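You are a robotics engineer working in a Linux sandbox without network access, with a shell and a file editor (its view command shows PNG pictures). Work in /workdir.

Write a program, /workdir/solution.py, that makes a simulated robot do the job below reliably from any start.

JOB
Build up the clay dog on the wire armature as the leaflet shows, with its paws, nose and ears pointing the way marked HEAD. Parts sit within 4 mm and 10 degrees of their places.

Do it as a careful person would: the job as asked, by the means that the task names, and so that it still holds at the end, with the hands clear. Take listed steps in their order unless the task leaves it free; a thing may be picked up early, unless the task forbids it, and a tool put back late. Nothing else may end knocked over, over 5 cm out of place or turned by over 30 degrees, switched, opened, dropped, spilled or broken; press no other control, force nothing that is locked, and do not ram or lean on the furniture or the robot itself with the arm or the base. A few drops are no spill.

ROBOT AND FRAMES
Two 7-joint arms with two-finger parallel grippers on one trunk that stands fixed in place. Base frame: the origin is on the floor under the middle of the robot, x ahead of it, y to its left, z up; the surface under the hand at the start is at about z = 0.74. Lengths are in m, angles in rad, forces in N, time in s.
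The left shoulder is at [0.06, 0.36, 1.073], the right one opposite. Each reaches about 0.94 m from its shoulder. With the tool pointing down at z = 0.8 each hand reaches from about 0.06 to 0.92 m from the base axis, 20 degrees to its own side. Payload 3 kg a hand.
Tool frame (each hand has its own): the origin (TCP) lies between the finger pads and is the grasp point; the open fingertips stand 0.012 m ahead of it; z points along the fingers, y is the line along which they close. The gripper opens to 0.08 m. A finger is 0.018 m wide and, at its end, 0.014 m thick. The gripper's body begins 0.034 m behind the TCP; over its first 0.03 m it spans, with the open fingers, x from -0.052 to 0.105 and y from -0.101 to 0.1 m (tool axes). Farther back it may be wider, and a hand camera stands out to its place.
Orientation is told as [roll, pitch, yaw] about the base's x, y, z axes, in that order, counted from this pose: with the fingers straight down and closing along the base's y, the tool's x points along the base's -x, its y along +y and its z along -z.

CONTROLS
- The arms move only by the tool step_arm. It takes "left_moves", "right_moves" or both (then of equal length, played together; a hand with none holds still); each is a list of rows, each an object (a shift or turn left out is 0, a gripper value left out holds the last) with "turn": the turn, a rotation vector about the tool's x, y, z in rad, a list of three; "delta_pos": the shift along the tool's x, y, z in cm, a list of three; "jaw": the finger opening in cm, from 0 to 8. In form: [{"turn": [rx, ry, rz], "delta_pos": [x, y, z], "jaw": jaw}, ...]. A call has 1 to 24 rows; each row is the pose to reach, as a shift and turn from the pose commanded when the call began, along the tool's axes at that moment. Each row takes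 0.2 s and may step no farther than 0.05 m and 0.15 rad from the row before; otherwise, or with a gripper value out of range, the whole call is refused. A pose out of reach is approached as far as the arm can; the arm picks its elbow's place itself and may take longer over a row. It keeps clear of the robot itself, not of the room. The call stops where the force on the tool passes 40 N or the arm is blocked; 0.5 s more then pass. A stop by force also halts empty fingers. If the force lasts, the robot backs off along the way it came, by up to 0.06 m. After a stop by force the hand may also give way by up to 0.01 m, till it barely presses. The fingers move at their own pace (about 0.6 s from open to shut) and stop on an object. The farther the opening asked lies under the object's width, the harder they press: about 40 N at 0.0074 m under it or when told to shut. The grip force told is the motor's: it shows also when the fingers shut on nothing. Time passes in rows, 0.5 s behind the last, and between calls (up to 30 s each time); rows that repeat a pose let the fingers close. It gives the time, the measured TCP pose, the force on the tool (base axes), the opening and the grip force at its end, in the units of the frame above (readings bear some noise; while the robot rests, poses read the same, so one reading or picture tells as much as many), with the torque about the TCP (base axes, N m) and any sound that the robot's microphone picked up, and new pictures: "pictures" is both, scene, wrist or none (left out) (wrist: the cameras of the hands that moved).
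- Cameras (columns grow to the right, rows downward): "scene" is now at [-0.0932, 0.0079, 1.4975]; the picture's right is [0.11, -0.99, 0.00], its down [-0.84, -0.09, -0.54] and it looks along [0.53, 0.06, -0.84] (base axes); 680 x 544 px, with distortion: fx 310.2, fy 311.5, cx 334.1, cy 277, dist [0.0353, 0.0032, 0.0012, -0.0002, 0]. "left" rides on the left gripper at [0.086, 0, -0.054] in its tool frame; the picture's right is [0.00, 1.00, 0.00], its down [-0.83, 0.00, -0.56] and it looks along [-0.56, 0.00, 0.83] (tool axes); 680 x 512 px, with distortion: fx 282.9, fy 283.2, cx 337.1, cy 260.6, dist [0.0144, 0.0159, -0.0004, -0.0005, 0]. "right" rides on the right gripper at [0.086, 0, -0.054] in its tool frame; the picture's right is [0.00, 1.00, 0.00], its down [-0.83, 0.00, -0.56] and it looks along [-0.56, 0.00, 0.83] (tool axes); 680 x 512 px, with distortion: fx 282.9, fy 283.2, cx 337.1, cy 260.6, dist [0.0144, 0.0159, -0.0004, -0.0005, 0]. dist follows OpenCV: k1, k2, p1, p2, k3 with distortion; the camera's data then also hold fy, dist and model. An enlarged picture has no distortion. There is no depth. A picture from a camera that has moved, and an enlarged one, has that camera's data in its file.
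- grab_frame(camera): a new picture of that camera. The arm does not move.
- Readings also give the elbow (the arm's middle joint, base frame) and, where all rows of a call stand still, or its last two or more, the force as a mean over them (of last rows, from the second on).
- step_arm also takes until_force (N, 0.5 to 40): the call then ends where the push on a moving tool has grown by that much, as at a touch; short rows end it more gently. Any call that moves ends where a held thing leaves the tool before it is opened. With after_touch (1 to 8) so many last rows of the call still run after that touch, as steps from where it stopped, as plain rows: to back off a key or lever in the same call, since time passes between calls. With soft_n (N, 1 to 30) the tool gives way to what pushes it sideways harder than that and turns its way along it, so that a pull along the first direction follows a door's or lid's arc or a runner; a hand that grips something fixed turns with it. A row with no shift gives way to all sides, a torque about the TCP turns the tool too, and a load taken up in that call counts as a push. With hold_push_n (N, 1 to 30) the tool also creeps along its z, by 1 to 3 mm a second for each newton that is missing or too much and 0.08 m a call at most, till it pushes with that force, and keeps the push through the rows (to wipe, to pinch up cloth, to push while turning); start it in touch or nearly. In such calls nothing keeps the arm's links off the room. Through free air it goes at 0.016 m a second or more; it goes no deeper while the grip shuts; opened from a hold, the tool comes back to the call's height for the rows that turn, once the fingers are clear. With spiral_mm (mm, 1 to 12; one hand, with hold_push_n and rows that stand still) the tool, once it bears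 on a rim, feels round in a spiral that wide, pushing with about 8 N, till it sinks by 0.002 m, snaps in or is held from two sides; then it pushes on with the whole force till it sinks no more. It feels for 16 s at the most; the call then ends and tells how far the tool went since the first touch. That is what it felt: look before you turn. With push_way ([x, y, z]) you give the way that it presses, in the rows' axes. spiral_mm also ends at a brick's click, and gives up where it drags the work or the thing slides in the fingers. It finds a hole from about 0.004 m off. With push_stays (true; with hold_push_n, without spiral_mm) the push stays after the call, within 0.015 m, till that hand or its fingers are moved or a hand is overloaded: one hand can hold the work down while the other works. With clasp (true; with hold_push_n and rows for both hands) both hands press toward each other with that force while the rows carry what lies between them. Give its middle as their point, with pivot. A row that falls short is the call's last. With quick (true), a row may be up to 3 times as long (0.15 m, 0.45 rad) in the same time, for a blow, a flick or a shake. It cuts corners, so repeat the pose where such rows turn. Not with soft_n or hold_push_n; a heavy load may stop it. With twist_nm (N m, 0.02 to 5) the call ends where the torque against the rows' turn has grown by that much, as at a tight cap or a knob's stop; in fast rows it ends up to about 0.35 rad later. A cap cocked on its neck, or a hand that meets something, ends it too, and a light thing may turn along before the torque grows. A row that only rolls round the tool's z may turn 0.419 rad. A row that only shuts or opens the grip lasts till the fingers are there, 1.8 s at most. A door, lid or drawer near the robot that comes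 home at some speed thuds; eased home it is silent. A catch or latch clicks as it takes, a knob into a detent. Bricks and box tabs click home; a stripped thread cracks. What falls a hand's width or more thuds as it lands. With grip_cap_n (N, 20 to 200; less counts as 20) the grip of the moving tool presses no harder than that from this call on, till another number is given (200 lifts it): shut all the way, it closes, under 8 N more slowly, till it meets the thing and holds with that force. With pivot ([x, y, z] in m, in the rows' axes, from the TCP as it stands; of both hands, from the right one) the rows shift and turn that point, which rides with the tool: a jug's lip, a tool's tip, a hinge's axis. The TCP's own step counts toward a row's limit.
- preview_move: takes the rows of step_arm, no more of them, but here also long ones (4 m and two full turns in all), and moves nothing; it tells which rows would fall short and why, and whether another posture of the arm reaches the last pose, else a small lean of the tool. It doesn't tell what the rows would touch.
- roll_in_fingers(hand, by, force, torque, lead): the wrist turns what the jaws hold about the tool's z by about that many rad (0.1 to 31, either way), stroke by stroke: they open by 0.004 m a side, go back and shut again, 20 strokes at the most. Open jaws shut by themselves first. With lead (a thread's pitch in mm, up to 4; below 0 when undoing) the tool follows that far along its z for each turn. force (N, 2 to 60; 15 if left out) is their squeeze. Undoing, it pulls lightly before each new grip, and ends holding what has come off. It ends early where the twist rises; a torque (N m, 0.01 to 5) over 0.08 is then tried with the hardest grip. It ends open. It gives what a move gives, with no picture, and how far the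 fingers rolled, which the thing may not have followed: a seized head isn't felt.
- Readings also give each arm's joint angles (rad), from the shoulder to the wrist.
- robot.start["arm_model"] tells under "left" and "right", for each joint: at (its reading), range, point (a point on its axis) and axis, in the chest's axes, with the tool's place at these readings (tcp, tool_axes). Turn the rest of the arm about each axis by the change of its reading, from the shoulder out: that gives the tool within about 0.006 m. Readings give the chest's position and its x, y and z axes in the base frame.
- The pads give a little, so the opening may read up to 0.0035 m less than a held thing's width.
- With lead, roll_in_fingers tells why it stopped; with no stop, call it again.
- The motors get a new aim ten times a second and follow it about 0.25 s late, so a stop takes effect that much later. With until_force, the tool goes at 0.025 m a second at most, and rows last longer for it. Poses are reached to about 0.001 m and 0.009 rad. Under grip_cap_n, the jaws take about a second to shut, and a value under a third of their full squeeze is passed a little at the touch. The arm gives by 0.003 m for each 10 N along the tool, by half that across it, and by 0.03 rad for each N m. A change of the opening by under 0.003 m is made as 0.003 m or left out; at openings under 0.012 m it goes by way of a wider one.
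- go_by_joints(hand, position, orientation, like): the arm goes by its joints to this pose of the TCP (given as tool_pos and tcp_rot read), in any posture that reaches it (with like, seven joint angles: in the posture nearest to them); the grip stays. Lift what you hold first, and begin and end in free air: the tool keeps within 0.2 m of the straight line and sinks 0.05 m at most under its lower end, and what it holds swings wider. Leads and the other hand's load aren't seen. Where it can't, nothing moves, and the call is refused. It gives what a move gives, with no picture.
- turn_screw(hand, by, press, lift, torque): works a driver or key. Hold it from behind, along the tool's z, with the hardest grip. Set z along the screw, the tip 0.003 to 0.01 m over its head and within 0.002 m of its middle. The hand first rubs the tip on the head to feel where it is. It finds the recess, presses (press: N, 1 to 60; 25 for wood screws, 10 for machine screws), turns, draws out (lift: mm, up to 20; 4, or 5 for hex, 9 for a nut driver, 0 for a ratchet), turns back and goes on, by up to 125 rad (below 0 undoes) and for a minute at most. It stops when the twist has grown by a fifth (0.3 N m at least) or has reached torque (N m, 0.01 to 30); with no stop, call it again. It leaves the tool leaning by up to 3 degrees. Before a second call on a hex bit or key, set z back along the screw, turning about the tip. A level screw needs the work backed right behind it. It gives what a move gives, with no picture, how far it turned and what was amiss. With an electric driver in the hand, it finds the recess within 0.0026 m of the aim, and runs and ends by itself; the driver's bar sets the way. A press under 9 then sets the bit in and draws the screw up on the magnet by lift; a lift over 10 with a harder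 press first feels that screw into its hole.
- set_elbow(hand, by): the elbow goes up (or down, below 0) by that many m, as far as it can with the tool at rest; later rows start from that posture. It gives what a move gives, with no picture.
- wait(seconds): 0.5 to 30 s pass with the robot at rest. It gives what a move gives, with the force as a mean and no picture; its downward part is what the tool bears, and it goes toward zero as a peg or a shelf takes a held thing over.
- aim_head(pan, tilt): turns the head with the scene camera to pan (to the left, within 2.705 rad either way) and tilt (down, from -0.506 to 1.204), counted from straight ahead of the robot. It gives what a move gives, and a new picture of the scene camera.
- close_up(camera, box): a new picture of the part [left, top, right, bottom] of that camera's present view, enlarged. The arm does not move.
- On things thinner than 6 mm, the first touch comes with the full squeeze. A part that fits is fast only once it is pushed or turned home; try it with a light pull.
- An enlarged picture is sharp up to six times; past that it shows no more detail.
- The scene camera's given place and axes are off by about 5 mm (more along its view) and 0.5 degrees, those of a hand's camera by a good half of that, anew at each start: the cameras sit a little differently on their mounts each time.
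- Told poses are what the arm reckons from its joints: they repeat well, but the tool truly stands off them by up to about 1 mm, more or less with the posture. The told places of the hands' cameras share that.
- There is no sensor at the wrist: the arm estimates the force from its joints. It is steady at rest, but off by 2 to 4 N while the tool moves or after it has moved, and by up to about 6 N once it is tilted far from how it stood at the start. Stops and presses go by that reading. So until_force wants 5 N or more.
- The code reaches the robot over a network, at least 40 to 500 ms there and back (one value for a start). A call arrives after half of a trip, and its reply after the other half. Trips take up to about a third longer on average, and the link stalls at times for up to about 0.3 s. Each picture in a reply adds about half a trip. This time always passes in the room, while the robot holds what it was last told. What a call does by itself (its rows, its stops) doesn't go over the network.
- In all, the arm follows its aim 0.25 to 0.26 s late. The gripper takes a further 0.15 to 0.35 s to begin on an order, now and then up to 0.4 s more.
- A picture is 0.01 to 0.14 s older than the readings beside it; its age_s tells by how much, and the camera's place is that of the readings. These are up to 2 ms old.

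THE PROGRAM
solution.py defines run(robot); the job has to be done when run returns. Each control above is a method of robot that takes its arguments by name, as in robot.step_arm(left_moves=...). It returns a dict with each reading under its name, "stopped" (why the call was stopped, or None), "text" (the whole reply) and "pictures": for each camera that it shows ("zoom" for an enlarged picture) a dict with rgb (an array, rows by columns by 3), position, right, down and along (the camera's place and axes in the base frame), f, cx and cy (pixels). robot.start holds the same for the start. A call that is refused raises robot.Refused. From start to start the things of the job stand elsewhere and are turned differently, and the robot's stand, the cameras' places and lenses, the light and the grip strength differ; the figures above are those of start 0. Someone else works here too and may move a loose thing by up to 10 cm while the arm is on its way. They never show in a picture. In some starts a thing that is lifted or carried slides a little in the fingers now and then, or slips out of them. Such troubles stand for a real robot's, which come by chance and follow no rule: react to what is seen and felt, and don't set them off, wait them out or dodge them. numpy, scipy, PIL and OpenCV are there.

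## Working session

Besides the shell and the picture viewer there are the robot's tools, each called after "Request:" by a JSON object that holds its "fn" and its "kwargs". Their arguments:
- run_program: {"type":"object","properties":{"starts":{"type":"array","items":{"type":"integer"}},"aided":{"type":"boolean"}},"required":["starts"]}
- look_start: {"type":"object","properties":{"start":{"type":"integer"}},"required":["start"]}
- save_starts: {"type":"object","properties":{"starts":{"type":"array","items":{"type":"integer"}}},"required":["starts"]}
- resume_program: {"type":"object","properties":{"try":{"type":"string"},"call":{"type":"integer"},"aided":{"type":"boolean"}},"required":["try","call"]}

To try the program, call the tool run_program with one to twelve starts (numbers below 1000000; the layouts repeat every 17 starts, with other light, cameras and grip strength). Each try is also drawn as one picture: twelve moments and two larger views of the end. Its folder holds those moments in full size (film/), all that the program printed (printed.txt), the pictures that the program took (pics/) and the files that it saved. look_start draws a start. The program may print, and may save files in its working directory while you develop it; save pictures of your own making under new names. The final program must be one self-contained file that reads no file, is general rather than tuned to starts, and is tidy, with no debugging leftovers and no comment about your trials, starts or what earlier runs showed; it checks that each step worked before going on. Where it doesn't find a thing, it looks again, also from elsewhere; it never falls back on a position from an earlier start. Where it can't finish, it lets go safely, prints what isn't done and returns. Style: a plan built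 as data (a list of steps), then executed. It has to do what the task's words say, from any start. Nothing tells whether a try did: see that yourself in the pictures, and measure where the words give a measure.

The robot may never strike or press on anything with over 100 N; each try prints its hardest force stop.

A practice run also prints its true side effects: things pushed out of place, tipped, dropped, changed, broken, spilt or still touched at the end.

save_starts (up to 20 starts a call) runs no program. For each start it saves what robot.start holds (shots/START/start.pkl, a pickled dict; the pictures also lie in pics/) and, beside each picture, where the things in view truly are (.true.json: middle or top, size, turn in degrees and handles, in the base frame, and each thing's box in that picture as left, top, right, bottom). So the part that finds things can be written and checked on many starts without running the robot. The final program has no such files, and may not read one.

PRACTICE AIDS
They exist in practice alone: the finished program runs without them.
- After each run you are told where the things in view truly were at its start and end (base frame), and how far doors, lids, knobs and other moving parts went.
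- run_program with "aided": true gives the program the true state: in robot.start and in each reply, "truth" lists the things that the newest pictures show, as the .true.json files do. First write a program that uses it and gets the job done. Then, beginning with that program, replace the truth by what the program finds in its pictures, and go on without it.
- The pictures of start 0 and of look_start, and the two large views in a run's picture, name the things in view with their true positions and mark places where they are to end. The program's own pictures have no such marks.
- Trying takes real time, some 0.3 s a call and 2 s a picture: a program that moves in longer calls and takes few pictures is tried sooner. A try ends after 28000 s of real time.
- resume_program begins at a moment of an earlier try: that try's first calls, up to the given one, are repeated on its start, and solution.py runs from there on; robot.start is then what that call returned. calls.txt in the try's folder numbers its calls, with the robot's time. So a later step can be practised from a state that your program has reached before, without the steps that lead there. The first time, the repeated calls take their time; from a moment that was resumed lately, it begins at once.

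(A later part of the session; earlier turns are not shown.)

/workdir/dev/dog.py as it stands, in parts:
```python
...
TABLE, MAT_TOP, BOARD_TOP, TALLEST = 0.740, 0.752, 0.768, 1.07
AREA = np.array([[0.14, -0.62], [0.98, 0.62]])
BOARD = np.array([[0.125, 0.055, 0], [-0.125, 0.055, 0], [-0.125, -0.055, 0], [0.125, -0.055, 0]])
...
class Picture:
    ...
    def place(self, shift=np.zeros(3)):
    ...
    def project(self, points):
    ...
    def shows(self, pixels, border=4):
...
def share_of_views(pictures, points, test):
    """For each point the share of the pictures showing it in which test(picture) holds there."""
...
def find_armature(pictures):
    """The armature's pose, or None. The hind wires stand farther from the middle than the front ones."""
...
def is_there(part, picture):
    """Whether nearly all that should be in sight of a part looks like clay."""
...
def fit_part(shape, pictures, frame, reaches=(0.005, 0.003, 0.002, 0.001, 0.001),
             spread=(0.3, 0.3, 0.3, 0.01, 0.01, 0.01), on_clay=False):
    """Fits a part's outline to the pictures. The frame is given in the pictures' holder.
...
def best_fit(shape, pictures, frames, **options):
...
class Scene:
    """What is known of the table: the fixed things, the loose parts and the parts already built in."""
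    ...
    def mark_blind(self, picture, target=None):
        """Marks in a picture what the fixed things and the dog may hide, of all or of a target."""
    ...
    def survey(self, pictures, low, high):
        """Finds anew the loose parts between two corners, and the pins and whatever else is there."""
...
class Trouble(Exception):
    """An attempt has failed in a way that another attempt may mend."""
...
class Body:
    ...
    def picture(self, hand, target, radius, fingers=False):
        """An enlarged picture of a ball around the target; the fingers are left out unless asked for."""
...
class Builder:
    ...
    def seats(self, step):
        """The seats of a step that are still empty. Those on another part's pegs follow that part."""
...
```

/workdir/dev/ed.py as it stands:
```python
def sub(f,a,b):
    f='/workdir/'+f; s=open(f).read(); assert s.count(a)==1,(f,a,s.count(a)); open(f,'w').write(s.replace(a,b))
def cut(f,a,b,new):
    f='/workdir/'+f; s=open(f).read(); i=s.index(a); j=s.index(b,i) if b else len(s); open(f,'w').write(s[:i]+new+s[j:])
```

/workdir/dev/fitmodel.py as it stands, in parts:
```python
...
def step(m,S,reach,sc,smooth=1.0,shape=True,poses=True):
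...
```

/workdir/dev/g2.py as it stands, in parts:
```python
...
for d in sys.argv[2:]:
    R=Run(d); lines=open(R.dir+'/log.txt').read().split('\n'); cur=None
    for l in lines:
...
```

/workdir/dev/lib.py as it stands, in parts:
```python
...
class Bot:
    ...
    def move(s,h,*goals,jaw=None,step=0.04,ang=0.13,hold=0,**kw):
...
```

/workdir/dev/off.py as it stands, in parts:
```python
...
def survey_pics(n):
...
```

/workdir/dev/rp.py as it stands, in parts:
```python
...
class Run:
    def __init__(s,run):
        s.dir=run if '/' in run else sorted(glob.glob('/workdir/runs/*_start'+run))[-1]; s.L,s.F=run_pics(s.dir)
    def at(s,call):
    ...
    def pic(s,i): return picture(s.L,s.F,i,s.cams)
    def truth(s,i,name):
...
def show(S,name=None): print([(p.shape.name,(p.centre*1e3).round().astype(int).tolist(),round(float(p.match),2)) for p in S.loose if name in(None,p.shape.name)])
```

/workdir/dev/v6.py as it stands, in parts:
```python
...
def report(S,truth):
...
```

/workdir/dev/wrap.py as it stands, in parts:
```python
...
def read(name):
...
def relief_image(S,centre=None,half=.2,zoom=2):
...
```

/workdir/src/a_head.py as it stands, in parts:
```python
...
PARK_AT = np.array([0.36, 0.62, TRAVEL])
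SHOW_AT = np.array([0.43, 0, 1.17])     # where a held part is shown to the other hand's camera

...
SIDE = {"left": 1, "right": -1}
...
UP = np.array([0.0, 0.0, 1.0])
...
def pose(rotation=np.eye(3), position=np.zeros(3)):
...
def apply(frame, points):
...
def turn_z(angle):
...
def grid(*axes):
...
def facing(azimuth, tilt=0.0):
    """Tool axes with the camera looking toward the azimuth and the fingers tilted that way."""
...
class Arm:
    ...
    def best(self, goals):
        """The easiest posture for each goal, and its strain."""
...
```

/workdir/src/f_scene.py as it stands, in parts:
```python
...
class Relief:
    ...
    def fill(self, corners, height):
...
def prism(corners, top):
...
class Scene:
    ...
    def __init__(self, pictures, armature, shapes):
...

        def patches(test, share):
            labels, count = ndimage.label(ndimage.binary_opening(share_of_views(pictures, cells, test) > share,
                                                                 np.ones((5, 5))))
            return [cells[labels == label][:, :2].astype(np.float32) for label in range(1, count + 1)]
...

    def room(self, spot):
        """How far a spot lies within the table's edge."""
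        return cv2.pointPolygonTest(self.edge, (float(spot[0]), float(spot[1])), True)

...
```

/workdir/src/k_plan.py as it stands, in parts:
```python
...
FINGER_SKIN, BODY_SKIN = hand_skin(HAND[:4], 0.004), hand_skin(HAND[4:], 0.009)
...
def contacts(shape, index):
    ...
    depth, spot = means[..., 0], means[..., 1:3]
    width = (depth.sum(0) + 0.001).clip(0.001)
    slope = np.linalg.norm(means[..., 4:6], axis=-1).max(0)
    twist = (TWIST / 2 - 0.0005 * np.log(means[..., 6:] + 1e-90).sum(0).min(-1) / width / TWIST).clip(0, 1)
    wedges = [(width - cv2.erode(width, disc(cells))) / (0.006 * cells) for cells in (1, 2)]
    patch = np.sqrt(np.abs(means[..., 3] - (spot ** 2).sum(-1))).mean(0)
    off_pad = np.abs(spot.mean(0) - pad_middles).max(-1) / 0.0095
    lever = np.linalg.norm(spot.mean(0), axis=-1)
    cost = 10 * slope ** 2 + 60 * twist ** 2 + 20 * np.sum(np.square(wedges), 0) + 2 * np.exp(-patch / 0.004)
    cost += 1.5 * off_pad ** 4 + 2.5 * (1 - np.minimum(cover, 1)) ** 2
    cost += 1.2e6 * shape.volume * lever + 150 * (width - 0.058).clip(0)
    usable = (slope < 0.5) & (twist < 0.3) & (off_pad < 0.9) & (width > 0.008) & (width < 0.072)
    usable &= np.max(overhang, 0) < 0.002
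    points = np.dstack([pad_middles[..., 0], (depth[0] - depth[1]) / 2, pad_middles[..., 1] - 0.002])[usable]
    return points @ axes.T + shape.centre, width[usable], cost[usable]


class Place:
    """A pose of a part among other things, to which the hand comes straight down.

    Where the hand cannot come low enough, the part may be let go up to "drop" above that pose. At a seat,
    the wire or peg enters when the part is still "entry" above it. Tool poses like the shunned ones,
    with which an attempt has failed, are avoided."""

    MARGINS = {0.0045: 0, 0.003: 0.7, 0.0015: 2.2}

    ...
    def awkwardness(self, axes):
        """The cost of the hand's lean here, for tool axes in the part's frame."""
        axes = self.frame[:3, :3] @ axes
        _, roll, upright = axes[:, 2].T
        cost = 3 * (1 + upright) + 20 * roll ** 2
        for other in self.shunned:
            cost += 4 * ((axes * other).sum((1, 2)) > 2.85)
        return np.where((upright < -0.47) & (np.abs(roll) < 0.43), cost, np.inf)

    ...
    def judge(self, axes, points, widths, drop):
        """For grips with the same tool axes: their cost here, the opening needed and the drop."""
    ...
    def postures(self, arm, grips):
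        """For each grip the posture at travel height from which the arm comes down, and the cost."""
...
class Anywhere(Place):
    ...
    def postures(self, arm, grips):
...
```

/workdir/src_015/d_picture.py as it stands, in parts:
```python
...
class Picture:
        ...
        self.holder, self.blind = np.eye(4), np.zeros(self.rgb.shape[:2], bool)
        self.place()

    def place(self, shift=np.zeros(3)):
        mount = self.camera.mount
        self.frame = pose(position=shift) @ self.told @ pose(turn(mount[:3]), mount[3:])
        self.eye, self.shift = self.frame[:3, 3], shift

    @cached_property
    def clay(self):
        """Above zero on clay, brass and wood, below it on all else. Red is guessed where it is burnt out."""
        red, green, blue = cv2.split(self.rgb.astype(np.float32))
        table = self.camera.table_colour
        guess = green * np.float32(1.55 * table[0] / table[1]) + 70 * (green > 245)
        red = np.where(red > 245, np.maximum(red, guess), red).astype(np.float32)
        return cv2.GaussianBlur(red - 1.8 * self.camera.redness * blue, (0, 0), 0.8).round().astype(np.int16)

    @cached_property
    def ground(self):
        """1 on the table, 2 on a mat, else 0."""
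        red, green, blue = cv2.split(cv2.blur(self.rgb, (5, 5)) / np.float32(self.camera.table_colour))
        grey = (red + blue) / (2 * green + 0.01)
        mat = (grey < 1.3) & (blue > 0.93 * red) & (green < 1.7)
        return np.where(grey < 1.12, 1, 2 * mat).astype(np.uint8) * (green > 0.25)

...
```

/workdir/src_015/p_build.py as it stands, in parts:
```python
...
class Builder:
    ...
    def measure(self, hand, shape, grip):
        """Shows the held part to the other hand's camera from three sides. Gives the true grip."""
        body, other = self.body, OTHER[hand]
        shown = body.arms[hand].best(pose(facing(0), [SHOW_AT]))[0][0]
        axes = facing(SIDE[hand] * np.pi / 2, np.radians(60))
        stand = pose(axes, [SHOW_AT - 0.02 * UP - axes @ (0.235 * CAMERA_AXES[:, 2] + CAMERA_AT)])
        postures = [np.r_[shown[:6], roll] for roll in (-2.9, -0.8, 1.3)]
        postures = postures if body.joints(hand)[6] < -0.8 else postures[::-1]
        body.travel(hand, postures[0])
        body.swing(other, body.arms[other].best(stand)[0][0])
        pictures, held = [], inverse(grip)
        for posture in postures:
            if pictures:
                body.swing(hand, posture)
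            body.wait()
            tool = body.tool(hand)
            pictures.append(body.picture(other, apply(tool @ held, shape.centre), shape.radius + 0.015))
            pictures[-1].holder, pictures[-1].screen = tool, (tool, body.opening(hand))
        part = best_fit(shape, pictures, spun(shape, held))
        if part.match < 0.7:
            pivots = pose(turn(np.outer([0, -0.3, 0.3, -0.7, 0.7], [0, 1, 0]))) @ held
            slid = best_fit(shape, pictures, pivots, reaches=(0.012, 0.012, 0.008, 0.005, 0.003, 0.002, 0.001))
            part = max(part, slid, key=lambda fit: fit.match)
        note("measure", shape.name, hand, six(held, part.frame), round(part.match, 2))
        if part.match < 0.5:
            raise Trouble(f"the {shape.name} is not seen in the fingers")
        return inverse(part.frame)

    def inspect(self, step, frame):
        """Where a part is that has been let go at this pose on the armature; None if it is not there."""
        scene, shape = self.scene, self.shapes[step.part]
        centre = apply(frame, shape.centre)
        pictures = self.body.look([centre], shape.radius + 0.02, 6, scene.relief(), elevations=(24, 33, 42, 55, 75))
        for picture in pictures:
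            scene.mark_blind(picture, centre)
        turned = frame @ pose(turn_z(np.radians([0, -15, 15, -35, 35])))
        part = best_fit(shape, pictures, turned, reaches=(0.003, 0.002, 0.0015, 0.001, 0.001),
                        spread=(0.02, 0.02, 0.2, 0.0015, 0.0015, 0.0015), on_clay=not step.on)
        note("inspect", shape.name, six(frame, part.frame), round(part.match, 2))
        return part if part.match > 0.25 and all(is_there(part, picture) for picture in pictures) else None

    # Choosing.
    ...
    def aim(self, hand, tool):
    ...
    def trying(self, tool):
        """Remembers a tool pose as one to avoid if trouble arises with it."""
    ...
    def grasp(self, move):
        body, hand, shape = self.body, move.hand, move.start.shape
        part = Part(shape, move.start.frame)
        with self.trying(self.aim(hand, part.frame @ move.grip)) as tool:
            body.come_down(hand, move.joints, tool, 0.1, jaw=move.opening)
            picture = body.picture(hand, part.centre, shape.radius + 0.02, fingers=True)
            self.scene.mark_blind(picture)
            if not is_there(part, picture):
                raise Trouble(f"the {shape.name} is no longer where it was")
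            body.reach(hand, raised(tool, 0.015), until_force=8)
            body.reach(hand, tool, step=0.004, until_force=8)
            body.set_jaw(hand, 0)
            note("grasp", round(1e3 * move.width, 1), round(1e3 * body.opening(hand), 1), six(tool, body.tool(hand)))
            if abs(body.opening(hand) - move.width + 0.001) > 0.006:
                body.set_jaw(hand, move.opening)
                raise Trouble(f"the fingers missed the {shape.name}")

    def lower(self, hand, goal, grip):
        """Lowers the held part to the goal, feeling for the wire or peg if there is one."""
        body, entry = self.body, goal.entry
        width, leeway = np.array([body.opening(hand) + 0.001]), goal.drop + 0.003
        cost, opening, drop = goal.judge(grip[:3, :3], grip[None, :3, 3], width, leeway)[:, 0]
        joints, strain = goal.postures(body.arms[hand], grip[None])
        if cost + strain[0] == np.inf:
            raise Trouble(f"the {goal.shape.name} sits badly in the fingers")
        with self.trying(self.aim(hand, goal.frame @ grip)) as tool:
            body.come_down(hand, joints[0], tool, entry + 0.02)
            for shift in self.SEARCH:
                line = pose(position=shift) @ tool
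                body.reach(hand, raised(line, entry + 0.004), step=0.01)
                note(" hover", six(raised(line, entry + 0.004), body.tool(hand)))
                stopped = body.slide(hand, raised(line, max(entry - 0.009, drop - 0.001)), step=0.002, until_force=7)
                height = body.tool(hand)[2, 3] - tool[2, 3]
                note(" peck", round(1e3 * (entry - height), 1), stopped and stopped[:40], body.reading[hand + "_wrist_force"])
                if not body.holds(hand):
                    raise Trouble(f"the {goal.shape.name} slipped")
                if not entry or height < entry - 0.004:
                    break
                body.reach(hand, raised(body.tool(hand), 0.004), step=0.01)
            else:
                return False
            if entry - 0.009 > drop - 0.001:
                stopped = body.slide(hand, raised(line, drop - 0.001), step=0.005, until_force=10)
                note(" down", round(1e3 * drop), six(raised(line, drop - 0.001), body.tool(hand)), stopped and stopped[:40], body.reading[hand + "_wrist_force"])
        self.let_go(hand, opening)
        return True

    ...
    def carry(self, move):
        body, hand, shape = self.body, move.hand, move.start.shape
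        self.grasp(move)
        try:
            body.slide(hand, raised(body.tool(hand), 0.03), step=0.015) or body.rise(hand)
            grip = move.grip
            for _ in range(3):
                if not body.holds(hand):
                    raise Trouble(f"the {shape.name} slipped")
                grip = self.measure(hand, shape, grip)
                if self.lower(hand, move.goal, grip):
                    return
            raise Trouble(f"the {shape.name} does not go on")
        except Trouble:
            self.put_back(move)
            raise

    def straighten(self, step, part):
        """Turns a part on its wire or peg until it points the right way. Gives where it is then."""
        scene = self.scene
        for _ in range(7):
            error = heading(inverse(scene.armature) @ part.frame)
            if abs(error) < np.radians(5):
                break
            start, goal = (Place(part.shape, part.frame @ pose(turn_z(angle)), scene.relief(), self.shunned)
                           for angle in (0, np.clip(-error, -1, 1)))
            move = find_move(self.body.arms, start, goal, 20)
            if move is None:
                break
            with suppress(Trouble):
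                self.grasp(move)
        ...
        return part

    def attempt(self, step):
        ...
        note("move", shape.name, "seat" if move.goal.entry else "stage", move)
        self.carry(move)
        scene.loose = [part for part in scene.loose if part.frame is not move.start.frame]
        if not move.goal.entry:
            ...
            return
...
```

```bash
cd /workdir/dev; export OMP_NUM_THREADS=1 OPENBLAS_NUM_THREADS=1; cat > t11.py <<'E'
from rp import *
for run in sys.argv[1:]:
  R=Run(run); last={}
  log={int(l.split()[0]):l for l in open(R.dir+'/log.txt') if l[0].isdigit() and (' inspect ' in l or ' move ' in l)}
  for i,(n,kw,r) in enumerate(R.L):
    if i in log: print('   ',re.sub(r'\|.*\|','|',log[i].strip())[:140])
    if isinstance(r,str): continue
    for t in r.get('truth') or []:
        c=np.array(t['centre'])
        if t['name'].startswith('clay') and c[2]>.78 and np.hypot(c[0]-.52,c[1])<.16 and c[2]<1.02 and t.get('tilt',0)<10:
            k=(t['name'],)+tuple((c[:2]/.014).round()); v=t.get('yaw',t.get('turn'))
            kk=[q for q in last if q[0]==t['name'] and np.abs(last[q][1]-c).max()<.01]
            if kk: k=kk[0]
            if not kk or abs(last[k][0]-v)>1.5: print(i,t['name'],c,v); last[k]=(v,c)
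E
python3 t11.py 119 | head -70
```

```text
    208 318s c24 move front paw seat 4.2 l w17 | (0.514 0.054) up  0 tilt+45 roll +0 az  15 c0.1 drop0
217 clay front paw [0.4 0.  0.8] 136.0
231 clay front paw [0.4 0.  0.8] 136.0
    268 436s c32 move front paw seat 4.2 l w17 | (0.514 0.054) up  0 tilt+45 roll +0 az  15 c0.1 drop0
276 clay front paw [0.4 0.  0.8] 132.0
290 clay front paw [0.4 0.  0.8] 130.0
    328 550s c40 move front paw seat 4.2 r w17 | (0.514 0.054) up  0 tilt+45 roll +0 az  15 c0.1 drop0
337 clay front paw [0.4 0.1 0.8] -36.0
351 clay front paw [0.5 0.1 1. ] -91.0
352 clay front paw [0.5 0.1 0.9] -91.0
353 clay front paw [0.5 0.1 0.9] -91.0
354 clay front paw [0.5 0.1 0.8] -91.0
355 clay front paw [0.5 0.1 0.8] -91.0
    378 658s c40 inspect front paw [-0.0, -0.4, -1.5, -0.2, -0.1, 0.3] 0.62
    394 682s c51 move front paw stage 1.7 r w16 | (0.351 0.059) up  0 tilt +0 roll +0 az 159 c0.0 drop0
    439 773s c54 move front paw seat 5.2 r w16 | (0.485 0.054) up  0 tilt+30 roll +0 az 128 c0.5 drop2
462 clay front paw [0.5 0.1 1. ] -89.0
463 clay front paw [0.5 0.1 0.9] -89.0
464 clay front paw [0.5 0.1 0.9] -90.0
465 clay front paw [0.5 0.1 0.8] -90.0
466 clay front paw [0.5 0.1 0.8] -89.0
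    489 868s c55 inspect front paw [-0.3, 0.0, 0.6, 0.2, -0.7, 0.4] 0.68
    521 924s c64 move hind paw seat 4.4 l w25 | (0.514 -0.069) up  0 tilt+45 roll +0 az  -7 c0.0 drop0
543 clay hind paw [ 0.5 -0.1  1. ] -85.0
544 clay hind paw [ 0.5 -0.1  0.9] -85.0
545 clay hind paw [ 0.5 -0.1  0.9] -85.0
546 clay hind paw [ 0.5 -0.1  0.8] -86.0
547 clay hind paw [ 0.5 -0.1  0.8] -86.0
    570 1026s c65 inspect hind paw [-0.2, -0.0, 3.1, -0.4, 0.2, 0.3] 0.64
    586 1053s c79 move hind paw stage 2.7 r w15 | (0.364 0.409) up  0 tilt+30 roll +0 az-138 c0.0 drop0
    632 1146s c82 move hind paw seat 5.1 l w25 | (0.485 -0.069) up  0 tilt+45 roll +0 az-180 c0.0 drop0
654 clay hind paw [ 0.5 -0.1  1. ] -81.0
655 clay hind paw [ 0.5 -0.1  0.9] -80.0
656 clay hind paw [ 0.5 -0.1  0.9] -81.0
657 clay hind paw [ 0.5 -0.1  0.8] -80.0
658 clay hind paw [ 0.5 -0.1  0.8] -80.0
    681 1239s c83 inspect hind paw [-0.0, -0.2, 6.8, -0.5, -0.8, 0.2] 0.61
688 clay hind paw [ 0.5 -0.1  0.8] -84.0
690 clay hind paw [ 0.5 -0.1  0.8] -90.0
    713 1298s c84 inspect hind paw [-0.3, 0.1, -3.1, -0.5, 0.3, 0.1] 0.63
    745 1350s c93 move upper foreleg seat 3.2 l w31 | (0.514 0.054) up  0 tilt+15 roll +0 az   8 c1.2 drop5
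769 clay upper foreleg [0.5 0.1 0.9] -90.0
770 clay upper foreleg [0.5 0.1 0.9] -90.0
771 clay upper foreleg [0.5 0.1 0.9] -90.0
772 clay upper foreleg [0.5 0.1 0.8] -90.0
    795 1448s c94 inspect upper foreleg [-0.3, -0.2, -0.5, -1.1, -0.3, 0.5] 0.75
    811 1473s c96 move upper foreleg seat 3.8 l w31 | (0.485 0.054) up  0 tilt +0 roll +0 az 173 c2.2 drop9
833 clay upper foreleg [0.5 0.1 1. ] -84.0
834 clay upper foreleg [0.5 0.1 0.9] -84.0
835 clay upper foreleg [0.5 0.1 0.9] -84.0
836 clay upper foreleg [0.5 0.1 0.9] -83.0
    859 1564s c97 inspect upper foreleg [0.2, -0.1, 6.6, -0.4, 0.0, 0.4] 0.75
865 clay upper foreleg [0.5 0.1 0.8] -79.0
867 clay upper foreleg [0.5 0.1 0.8] -85.0
    890 1613s c98 inspect upper foreleg [-0.1, 0.0, 4.8, -1.0, 0.1, 0.2] 0.77
    922 1666s c103 move thigh seat 2.5 r w24 | (0.514 -0.069) up  0 tilt+30 roll +0 az  75 c0.0 drop0
945 clay thigh [ 0.5 -0.1  1. ] -91.0
946 clay thigh [ 0.5 -0.1  0.9] -91.0
947 clay thigh [ 0.5 -0.1  0.9] -90.0
948 clay thigh [ 0.5 -0.1  0.8] -90.0
    971 1759s c104 inspect thigh [0.3, 0.4, 0.2, 0.1, -0.4, 0.4] 0.72
    987 1785s c106 move thigh seat 3.2 l w41 | (0.485 -0.069) up  0 tilt +0 roll +0 az-180 c0.4 drop2
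1010 clay thigh [ 0.5 -0.1  1. ] -91.0
1011 clay thigh [ 0.5 -0.1  0.9] -91.0
1012 clay thigh [ 0.5 -0.1  0.9] -90.0
1013 clay thigh [ 0.5 -0.1  0.8] -90.0
    1036 1876s c107 inspect thigh [1.1, 0.1, -0.8, -0.5, -0.5, 0.5] 0.65
    1052 1898s c109 move rump seat 1.8 l w56 | (0.499 -0.069) up  0 tilt +0 roll +0 az-180 c0.0 drop0
1060 clay rump [ 0.6 -0.1  0.8] -86.0
1074 clay rump [ 0.5 -0.1  1. ] -89.0
```

```bash
cd /workdir/dev; export OMP_NUM_THREADS=1 OPENBLAS_NUM_THREADS=1; cat > t11.py <<'E'
from rp import *
for run in sys.argv[1:]:
  R=Run(run); H={}
  for i,(n,kw,r) in enumerate(R.L):
    if isinstance(r,str): continue
    for t in r.get('truth') or []:
        c=np.array(t['centre'])
        if t['name'].startswith('clay') and c[2]>.78 and np.hypot(c[0]-.52,c[1])<.16 and c[2]<1.02 and t.get('tilt',0)<10 and max(r['left_grip_force'],r['right_grip_force'])<5:
            v=t.get('yaw',t.get('turn')); k=[q for q in H if q[0]==t['name'] and np.abs(np.array(q[1:])/1e3-c).max()<.008]
            k=k[0] if k else (t['name'],*(c*1e3).round().astype(int).tolist()); L=H.setdefault(k,[])
            if not L or abs(L[-1][1]-v)>1.5 : L.append((i,v))
  print(run)
  for k,L in H.items():
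    if len(L)>1 and abs(L[-1][1]+90)<40 or 3.5<abs(L[-1][1]+90)<40: print('  ',k[0][5:],k[1:],' '.join('%d:%+.0f'%(i,v+90) for i,v in L))
E
python3 t11.py 119 122 124 127 131 112 108
```

```text
Traceback (most recent call last):
  File "/workdir/dev/t11.py", line 8, in <module>
    if t['name'].startswith('clay') and c[2]>.78 and np.hypot(c[0]-.52,c[1])<.16 and c[2]<1.02 and t.get('tilt',0)<10 and max(r['left_grip_force'],r['right_grip_force'])<5:
                                                                                                                              ~^^^^^^^^^^^^^^^^^^^
KeyError: 'left_grip_force'
```

```bash
cd /workdir/dev; export OMP_NUM_THREADS=1 OPENBLAS_NUM_THREADS=1; sed -i "s/max(r\['left_grip_force'\],r\['right_grip_force'\])/max(r.get('left_grip_force',9),r.get('right_grip_force',9))/" t11.py; python3 t11.py 119 122 124 127 131 112 108
```

```text
119
   hind paw (514, -69, 795) 548:+4
   hind paw (486, -69, 795) 659:+10 691:-1
   upper foreleg (486, 54, 844) 837:+7 868:+5 1436:+14
122
   hind paw (535, -118, 795) 383:+5
   hind paw (564, -119, 795) 716:+4
   ear (559, 22, 1008) 1648:+4
124
   front paw (536, 159, 794) 340:+0 627:+2
   hind paw (536, 32, 795) 482:+5
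   upper foreleg (536, 153, 844) 627:-4
127
   front paw (486, 109, 794) 235:+4
   front paw (515, 109, 794) 345:-7 377:-1
131
   hind paw (586, -68, 795) 444:+6
112
   front paw (536, 60, 794) 299:+8 328:+5 357:+1
   breast (551, 59, 904) 900:+1 1344:-1
   neck (550, 67, 950) 1144:-1 1322:-3 1366:-5 1388:-3 1389:-1
   head (551, 91, 983) 1206:-1 1345:-4 1389:-1
   ear (560, 70, 1008) 1477:+2 1506:-2 1535:+10 1564:-2
108
   front paw (465, 8, 794) 334:+1 716:+3
```

```bash
cd /workdir/dev; export OMP_NUM_THREADS=1 OPENBLAS_NUM_THREADS=1; python3 - <<'E'
from rp import *
R=Run('119')
print([(i,t['yaw'] if 'yaw' in t else t['turn']) for i in range(868,1440) if not isinstance(R.L[i][2],str) for t in R.truth(i,'upper foreleg') if t['centre'][0]<.5][-12:])
# empty-seat scores
for run in ('122','112','131'):
  R=Run(run); lines=[l for l in open(R.dir+'/log.txt') if ' inspect ' in l]
  for l in lines:
    n=int(l.split()[0]); name=re.search(r'inspect (.*) \[',l)[1]
    try: B=R.at(n)
    except Exception: continue
    st=[z for z in wrap.read(R.dir+'/states.pkl') if z[0]>=n]
    if not st: continue
    B=R.at(st[0][0]); step=R.step; S=B.scene; sh=B.shapes[step.part]
    idx=[i for i in R.F if i<=n][-6:]
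    if step.part not in (name,{'ribcage':'back strip','head':'ear','neck':'head'}.get(name)): continue
    for F in B.seats(step)[:1]:
        P=[R.pic(i) for i in idx]; c=apply(F,sh.centre)
        for p in P: S.mark_blind(p,c)
        o=[]
        for oc in (not step.on,True):
            part=best_fit(sh,P,F@pose(turn_z(np.radians([0,-15,15,-35,35]))),reaches=(.003,.002,.0015,.001,.001),spread=(.02,.02,.2,.0015,.0015,.0015),on_clay=oc); o.append((round(part.match,2),all(is_there(part,p) for p in P)))
        print(run,n,'empty',step.part,o)
E
```

```text
[(1428, -85.0), (1429, -85.0), (1430, -85.0), (1431, -85.0), (1432, -85.0), (1433, -85.0), (1434, -85.0), (1435, -85.0), (1436, -76.0), (1437, -76.0), (1438, -76.0), (1439, -76.0)]
122 258 empty front paw [(np.float64(-0.05), False), (np.float64(-0.05), False)]
122 405 empty hind paw [(np.float64(-0.08), False), (np.float64(-0.08), False)]
122 818 empty upper foreleg [(np.float64(-0.25), False), (np.float64(-0.25), False)]
122 964 empty thigh [(np.float64(-0.38), False), (np.float64(-0.38), False)]
122 1221 empty back strip [(np.float64(-0.2), False), (np.float64(-0.08), False)]
122 1462 empty head [(np.float64(-0.71), False), (np.float64(-0.6), False)]
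122 1527 empty ear [(np.float64(-0.5), False), (np.float64(-0.38), False)]
122 1606 empty ear [(np.float64(-0.35), False), (np.float64(-0.3), False)]
112 255 empty front paw [(np.float64(-0.05), False), (np.float64(-0.05), False)]
112 455 empty hind paw [(np.float64(0.04), False), (np.float64(0.04), False)]
112 596 empty upper foreleg [(np.float64(-0.28), False), (np.float64(-0.28), False)]
112 734 empty thigh [(np.float64(-0.09), False), (np.float64(-0.09), False)]
112 980 empty back strip [(np.float64(-0.21), False), (np.float64(-0.01), False)]
112 1163 empty head [(np.float64(-0.56), False), (np.float64(-0.47), False)]
112 1225 empty ear [(np.float64(-0.35), False), (np.float64(-0.16), False)]
112 1302 empty ear [(np.float64(-0.25), False), (np.float64(-0.07), False)]
131 257 empty front paw [(np.float64(-0.05), False), (np.float64(-0.05), False)]
131 466 empty hind paw [(np.float64(-0.1), False), (np.float64(-0.1), False)]
131 715 empty upper foreleg [(np.float64(-0.17), False), (np.float64(-0.17), False)]
131 859 empty thigh [(np.float64(-0.26), False), (np.float64(-0.26), False)]
131 1117 empty back strip [(np.float64(-0.2), False), (np.float64(-0.01), False)]
131 1180 empty back strip [(np.float64(0.23), True), (np.float64(0.54), True)]
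```

```bash
cd /workdir/dev; export OMP_NUM_THREADS=1 OPENBLAS_NUM_THREADS=1; python3 - <<'E'
from ed import *
K='src/k_plan.py'; P='src/p_build.py'
sub(K,'60 * twist ** 2','(twist / 0.125) ** 3')
sub(K,'cost = 3 * (1 + upright) + 20 * roll ** 2','cost = 2.5 * (1 + upright) + 12 * roll ** 2')
sub('src/a_head.py','''SHOW_AT = np.array([0.43, 0, 1.17])     # where a held part is shown to the other hand's camera''','''SHOW_AT = np.array([0.5, 0.27, 1.17])   # where the left hand shows a part to the right one's camera''')
sub(P,'''        shown = body.arms[hand].best(pose(facing(0), [SHOW_AT]))[0][0]
''','''        spot = SHOW_AT * [1, SIDE[hand], 1]
        shown = body.arms[hand].best(pose(facing(0), [spot]))[0][0]
''')
sub(P,'[SHOW_AT - 0.02 * UP','[spot - 0.02 * UP')
sub(P,'''        return part if part.match > 0.25 and all(is_there(part, picture) for picture in pictures) else None
''','''        match = fit_part(shape, pictures, part.frame, reaches=(0.001,), on_clay=True).match
        return part if match > 0.3 and all(is_there(part, picture) for picture in pictures) else None
''')
cut(P,'    def lower(','        with self.trying(self.aim(hand, goal.frame @ grip))','''    def lower(self, move, grip):
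        """Lowers the held part to its goal, feeling for the wire or peg if there is one."""
        body, hand, goal, entry = self.body, move.hand, move.goal, move.goal.entry
        for judged, width in ((grip, body.opening(hand) + 0.001), (move.grip, move.width)):
            cost, opening, drop = goal.judge(judged[:3, :3], judged[None, :3, 3], np.array([width]), goal.drop + 0.003)[:, 0]
            joints, strain = goal.postures(body.arms[hand], judged[None])
            if cost + strain[0] < np.inf and alike(judged, grip):
                break
        else:
            self.shunned.append(move.start.frame @ move.grip)
            raise Trouble(f"the {goal.shape.name} sits badly in the fingers")
''')
sub(P,'if self.lower(hand, move.goal, grip):','if self.lower(move, grip):')
sub(P,'''        self.carry(move)
        scene.loose =''','''        self.grasp(move)
        try:
            self.carry(move)
        except Trouble:
            if not (move.goal.entry and self.inspect(step, frame)):
                raise
        scene.loose =''')
sub(P,'''        body, hand, shape = self.body, move.hand, move.start.shape
        self.grasp(move)
''','''        """Takes a part that is in the fingers to its goal; if that fails, back to where it was."""
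        body, hand, shape = self.body, move.hand, move.start.shape
''')
sub(P,'''            if abs(body.opening(hand) - move.width + 0.001) > 0.006:''','''            if not -0.005 < body.opening(hand) - move.width < 0.004:''')
sub(P,'np.radians(5):','np.radians(4):')
sub(K,'''class Place:''','''def alike(first, second):
    """Whether two grips put the fingers and the hand in much the same place."""
    return all(np.linalg.norm(apply(first, skin[:, :3]) - apply(second, skin[:, :3]), axis=1).max() < most
               for skin, most in ((FINGER_SKIN, 0.0045), (BODY_SKIN, 0.015)))


class Place:''')
E
python3 build.py; cat t10.py
```

```text
1793 lines; longest 161
from rp import *
R=Run('130'); B=R.at(180); S=B.scene; show(S); print({h:(c.table_colour,c.redness,c.mount*1e3) for h,c in R.cams.items()})
idx=list(R.F)[:36]; P=[R.pic(i) for i in idx]; print([R.L[i][1]['camera'][0] for i in idx])
tg=np.array([.48,-.2,.76]); sc=np.array([(p.focal/p.project(tg)[1] if p.shows(p.project(tg)[0],120) else 0) for p in P])
Q=[]
for h in SIDE: Q+=[P[i] for i in np.argsort(-sc*[p.camera is R.cams[h] for p in P])[:2]]
ims=[np.hstack([cv2.resize(p.rgb,(500,330)),cv2.resize(np.dstack([(p.clay>2)*255,(p.ground==1)*120,(p.ground==2)*200]).astype(np.uint8),(500,330))]) for p in Q]
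cv2.imwrite('/workdir/v/a.png',np.vstack(ims)[...,::-1])
for p in P: S.mark_blind(p)
S.loose=[]; S.survey(P,AREA[0]+.03,AREA[1]-.03); show(S)
import v6; v6.report(S,R.L[0][2]['truth'])
```

```bash
cd /workdir/dev; export OMP_NUM_THREADS=1 OPENBLAS_NUM_THREADS=1; cat > t12.py <<'E'
from rp import *
R=Run(sys.argv[1]); B=R.at(200); S=B.scene
idx=list(R.F)[:36]; P=[R.pic(i) for i in idx]
print({h:(c.table_colour,round(c.redness,2)) for h,c in R.cams.items()})
tg=np.array([.85,.22,.80]); sc=np.array([(p.focal/p.project(tg)[1] if p.shows(p.project(tg)[0],120) else 0) for p in P])
Q=[]
for h in SIDE: Q+=[P[i] for i in np.argsort(-sc*[p.camera is R.cams[h] for p in P])[:1]]
ims=[np.hstack([cv2.resize(p.rgb,(500,330)),cv2.resize(np.dstack([(p.clay>2)*255,(p.ground==1)*120,(p.ground==2)*200]).astype(np.uint8),(500,330))]) for p in Q]
S=Scene(P,S.armature,B.shapes); S.survey(P,AREA[0]+.03,AREA[1]-.03); show(S); print(len(S.strays))
r=wrap.relief_image(S,zoom=1000/1240)[...,::-1]
cv2.imwrite('/workdir/v/a.png',np.vstack(ims+[r[:,:1000]])[...,::-1])
E
timeout 550 python3 t12.py 130
```

```text
{'left': (array([78., 92., 73.]), 1.07), 'right': (array([140., 163., 127.]), 1.1)}
[('neck', [877, 223, 790], 0.43), ('ribcage', [753, -80, 773], 0.63), ('breast', [769, 162, 767], 0.63), ('rump', [522, -392, 763], 0.63), ('back strip', [656, -319, 759], 0.6), ('thigh', [636, -362, 752], 0.56), ('neck', [675, 466, 768], 0.85), ('head', [619, 263, 767], 0.78), ('thigh', [538, 21, 770], 0.8), ('upper foreleg', [746, 256, 781], 0.92), ('upper foreleg', [493, 199, 768], 0.89), ('hind paw', [493, -261, 779], 0.79), ('hind paw', [447, -106, 768], 0.83), ('front paw', [494, -90, 764], 0.82), ('front paw', [485, 53, 764], 0.81), ('tail', [478, -13, 761], 0.83), ('ear', [609, 443, 763], 0.92), ('ear',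 [785, 367, 751], 0.79)]
18575
```

View /workdir/v/a.png

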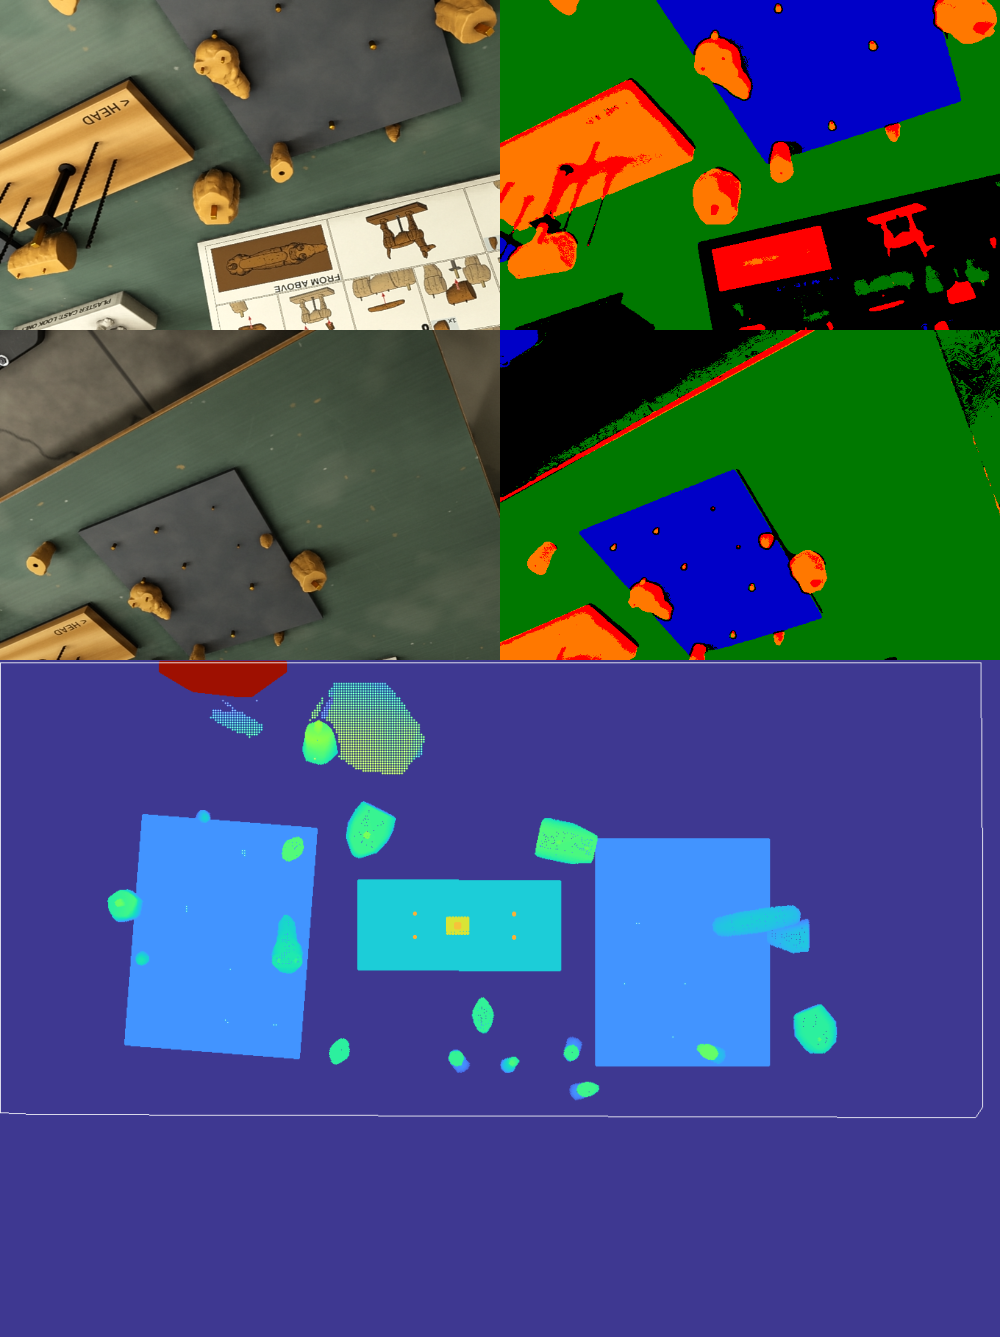

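```bash
cd /workdir/dev; export OMP_NUM_THREADS=1 OPENBLAS_NUM_THREADS=1; cat > t13.py <<'E'
from rp import *
R=Run(sys.argv[1]); B=R.at(200); S=B.scene
idx=list(R.F)[:36]; P=[R.pic(i) for i in idx]
cells = grid(*map(np.arange, *AREA, [0.003] * 2), [TABLE + 0.006])[:, :, 0]
a=share_of_views(P,cells,lambda p:p.ground==0); c=share_of_views(P,cells,lambda p:p.clay>2)
n=sum(p.shows(p.project(cells)[0]) for p in P)
f=lambda m:cv2.resize(cv2.applyColorMap((m.clip(0,1)*255).astype(np.uint8),cv2.COLORMAP_TURBO)[::-1,::-1,::-1],(500,340))
ims=[np.hstack([f(a),f(n/12)])]
Q=[cv2.resize(p.rgb,(500,330)) for p in P[-4:]]
ims+=[np.hstack(Q[:2]),np.hstack(Q[2:])]
cv2.imwrite('/workdir/v/a.png',np.vstack(ims)[...,::-1])
E
timeout 550 python3 t13.py 130
```

```text
(no output)
```

View /workdir/v/a.png

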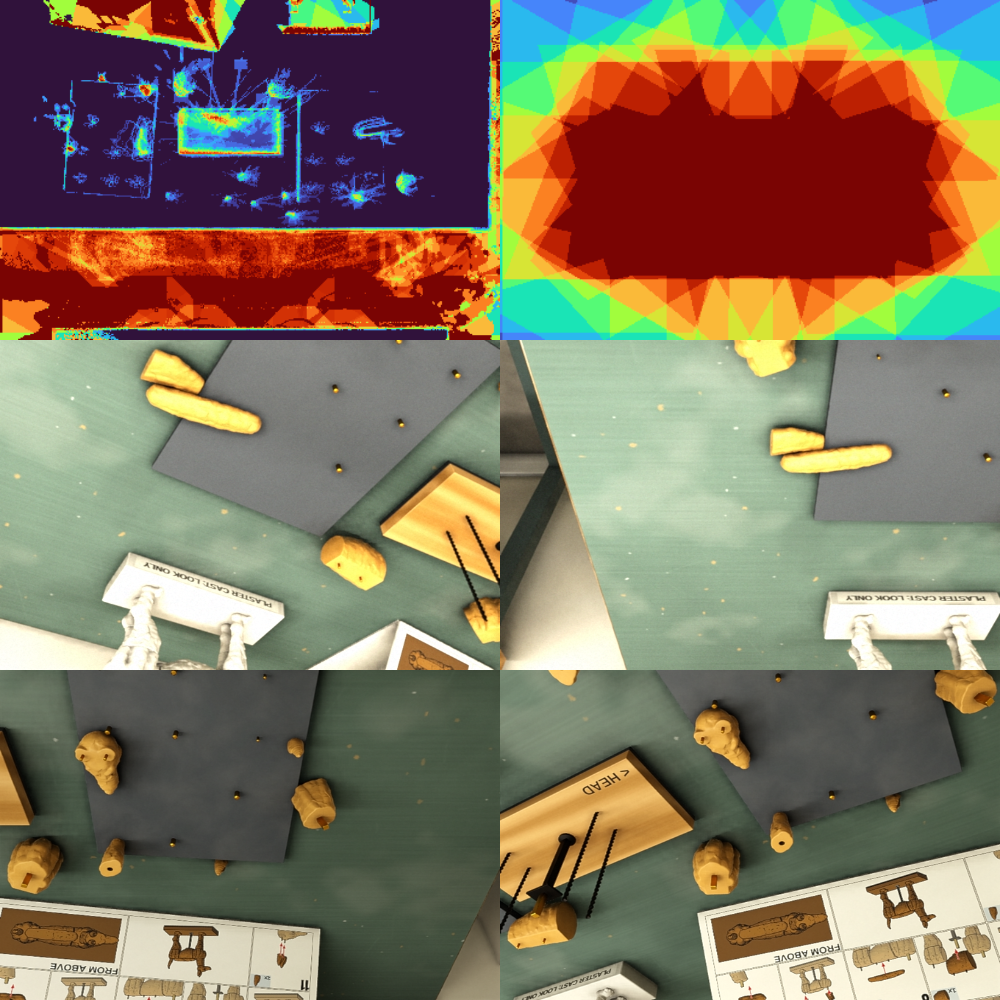

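```bash
cd /workdir/dev; cat v6.py i2.py | cut -c1-220; ls ../runs/013_start102 | head
```

```text
from off import *
SH={n:Shape(n) for n in MODELS}
def report(S,truth):
    used=set(); line=[]; worst=[0,0]
    for t in truth:
        F=true_pose(t); n=t['name'][5:]; c=apply(F,SH[n].centre); p=min(S.loose,key=lambda p:np.linalg.norm(p.centre-c)); d=np.linalg.norm(p.centre-c)*1e3
        if d>25: line.append(f'MISSING {n} {c}'); continue
        used.add(id(p)); a=np.degrees(np.linalg.norm(turn_vector(F[:3,:3].T@p.frame[:3,:3])))
        if t['tilt']>1: a=abs(np.degrees(np.arccos(p.frame[2,2]))-t['tilt']); d=0
        if p.shape.name!=n or a>6 or d>2.5 or p.match<.6: line.append(f'{n} as {p.shape.name} {d:.1f}mm {a:.0f}deg m{p.match:.2f} tilt{t["tilt"]}')
        else: worst=np.maximum(worst,[d,a])
    print('  worst ok',worst,line,'extra',[(p.shape.name,p.centre,round(p.match,2)) for p in S.loose if id(p) not in used],'strays',len(S.strays))
if __name__=='__main__':
  T=[]
  for n in [int(a) for a in sys.argv[1:]] or STARTS:
    st,cams,P=survey_pics(n); A=find_armature(P); t=time.process_time()
    S=Scene(P,A,SH); t1=time.process_time(); S.survey(P,AREA[0]+.03,AREA[1]-.03); print(n,len(S.loose),'%.1f %.1f'%(t1-t,time.process_time()-t1))
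    report(S,st['truth']); pickle.dump((S,{k:v for k,v in st.items() if k!='pictures'}),open(f'/tmp/scene{n}.pkl','wb'))
    H=S.relief().widened(.0015).heights
    im=cv2.applyColorMap((np.sqrt((H-.739)/.36)*255).astype(np.uint8),cv2.COLORMAP_TURBO)
    cv2.polylines(im,[((S.edge[:,0]-AREA[0])*1000)[:,::-1].astype(np.int32)],True,(255,255,255),2)
    im[S.ground.cells(S.strays)]=255
    T.append(cv2.resize(im[::-1,::-1][:720],None,fx=.75,fy=.75,interpolation=cv2.INTER_AREA))
  T+=[T[0]*0]*(len(T)%2); cv2.imwrite('/workdir/v/a.png',np.vstack([np.hstack(T[i:i+2]) for i in range(0,len(T),2)]))
from i1 import *
for run in sys.argv[1:]:
  for n,name,res,B,P,T,mid in inspections(run):
    S=B.scene; shape=S.shapes[name]; step=[s for s in PLAN if s.part==name][0]
    seat=min(B.seats(step),key=lambda s:np.linalg.norm(apply(s,shape.centre)-mid))
    t=min(T,key=lambda t:np.linalg.norm(np.array(t['centre'])-mid)) if T else None
    for p in P: S.mark_blind(p,apply(seat,shape.centre))
    s=''
    for w in (.3,.15,.07,.0):
        dog.WEAK=w
        q=best_fit(shape,P,seat@pose(turn_z(np.radians([0,-15,15,-35,35]))),reaches=(0.003,0.002,0.0015,0.001,0.001),spread=(0.02,0.02,0.2,0.0015,0.0015,0.0015),on_clay=True)
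        s+=' | %5.1f %.2f'%(np.degrees(heading(inverse(S.armature)@q.frame))-(t['yaw']+90 if t else 0),q.match)
    print(n,'%-14s'%name,t and (t['yaw']+90),s,six1(inverse(seat)@q.frame),flush=True)
calls.txt
film
film.png
pics
printed.txt
rec.pkl
solution.py
```

```bash
cd /workdir/dev; export OMP_NUM_THREADS=1 OPENBLAS_NUM_THREADS=1; python3 - <<'E'
from ed import *
cut('src/d_picture.py','''        red, green, blue = cv2.split(cv2.blur(self.rgb, (5, 5)) / np''','''
    @cached_property
    def gap''','''        colours = cv2.blur(self.rgb, (5, 5))
        red, green, blue = cv2.split(colours / np.float32(self.camera.table_colour))
        grey = (red + blue) / (2 * green + 0.01)
        mat = (grey < 1.3) & (blue > 0.93 * red) & (green < 1.7)
        plain = (blue > 0.8 * red) & (green > 0.25) & (colours[..., 1] < 245)
        return np.where(grey < 1.12, 1, 2 * mat).astype(np.uint8) * plain
''')
cut('src/f_scene.py','''        def patches(test, share):''','''
    def room(''','''        table, mat, clay = (share_of_views(pictures, cells, test) for test in (
            lambda picture: picture.ground == 1, lambda picture: picture.ground == 2, lambda picture: picture.clay > 2))

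        def patches(mask):
            labels, count = ndimage.label(ndimage.binary_opening(mask, np.ones((5, 5))))
            return [cells[labels == label][:, :2].astype(np.float32) for label in range(1, count + 1)]
        self.edge = cv2.convexHull(max(patches(table + mat > 0.7), key=len))
        for patch in patches(mat > 0.5):
            middle, size, angle = cv2.minAreaRect(patch)
            if min(size) > 0.06 and self.room(middle) > 0:
                corners = cv2.boxPoints((middle, (size[0] + 0.005, size[1] + 0.005), angle))
                self.ground.fill(corners, MAT_TOP)
                self.screens += [prism(side, MAT_TOP) for side in zip(corners, np.roll(corners, 1, 0))]
        self.ground.fill(apply(armature, BOARD), BOARD_TOP)
        for patch in patches((table + mat < 0.2) & (clay < 0.6)):
            patch = patch[[max(self.room(spot), self.room(spot - [0.2, 0])) > 0.012 for spot in patch]]
            if len(patch) > 150:
                self.ground.fill(patch, TALLEST)
                self.screens.append(prism(cv2.convexHull(patch)[:, 0], TALLEST))
''')
sub('src/f_scene.py','''        cells = grid(*map(np.arange, *AREA, [0.003] * 2), [TABLE + 0.006])[:, :, 0]

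''','''        cells = grid(*map(np.arange, *AREA, [0.003] * 2), [TABLE + 0.006])[:, :, 0]
''')
E
python3 build.py; cat > v7.py <<'E'
from rp import *
import v6,off
T=[]
for n in sys.argv[2:]:
    d=sorted(glob.glob('/workdir/runs/*_start'+n))[-1]
    if os.path.exists(d+'/states.pkl') and int(os.path.basename(d)[:3])>14:
        R=Run(n); B=R.at(230); P=[R.pic(i) for i in list(R.F)[:36]]; A=B.scene.armature; st=R.L[0][2]
    else: st,cams,P=off.survey_pics(int(n)); A=find_armature(P)
    S=Scene(P,A,v6.SH); S.survey(P,AREA[0]+.03,AREA[1]-.03); print(n,len(S.loose),end=' '); 
    if st.get('truth'): v6.report(S,st['truth'])
    pickle.dump((S,{k:v for k,v in st.items() if k!='pictures'}),open(f'/tmp/scene{n}.pkl','wb'))
    im=wrap.relief_image(S,zoom=.4)[:290]; cv2.putText(im,n,(5,280),0,.7,(255,255,255),2); T.append(im)
T+=[T[0]*0]*(-len(T)%2); cv2.imwrite(f'/workdir/v/{sys.argv[1]}.png',np.vstack([np.hstack(T[i:i+2]) for i in range(0,len(T),2)]))
E
(timeout 560 python3 v7.py a 102 105 107 110 112 113 116 > /tmp/a.txt 2>&1 &  timeout 560 python3 v7.py b 119 122 124 127 130 131 > /tmp/b.txt 2>&1; wait); cat /tmp/a.txt /tmp/b.txt | cut -c1-330; python3 -c "
import cv2,numpy as np
cv2.imwrite('/workdir/v/a.png',np.vstack([cv2.imread('/workdir/v/a.png'),cv2.imread('/workdir/v/b.png')]))"
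```

```text
1795 lines; longest 161
Traceback (most recent call last):
  File "/workdir/dev/v7.py", line 6, in <module>
    if os.path.exists(d+'/states.pkl') and int(os.path.basename(d)[:3])>14:
       ^^
NameError: name 'os' is not defined. Did you forget to import 'os'?
Traceback (most recent call last):
  File "/workdir/dev/v7.py", line 6, in <module>
    if os.path.exists(d+'/states.pkl') and int(os.path.basename(d)[:3])>14:
       ^^
NameError: name 'os' is not defined. Did you forget to import 'os'?Traceback (most recent call last):
  File "<string>", line 3, in <module>
    cv2.imwrite('/workdir/v/a.png',np.vstack([cv2.imread('/workdir/v/a.png'),cv2.imread('/workdir/v/b.png')]))
                                   ~~~~~~~~~^^^^^^^^^^^^^^^^^^^^^^^^^^^^^^^^^^^^^^^^^^^^^^^^^^^^^^^^^^^^^^^^^
    return _nx.concatenate(arrs, 0, dtype=dtype, casting=casting)
           ~~~~~~~~~~~~~~~^^^^^^^^^^^^^^^^^^^^^^^^^^^^^^^^^^^^^^^
ValueError: all the input array dimensions except for the concatenation axis must match exactly, but along dimension 1, the array at index 0 has size 1000 and the array at index 1 has size 1760
```

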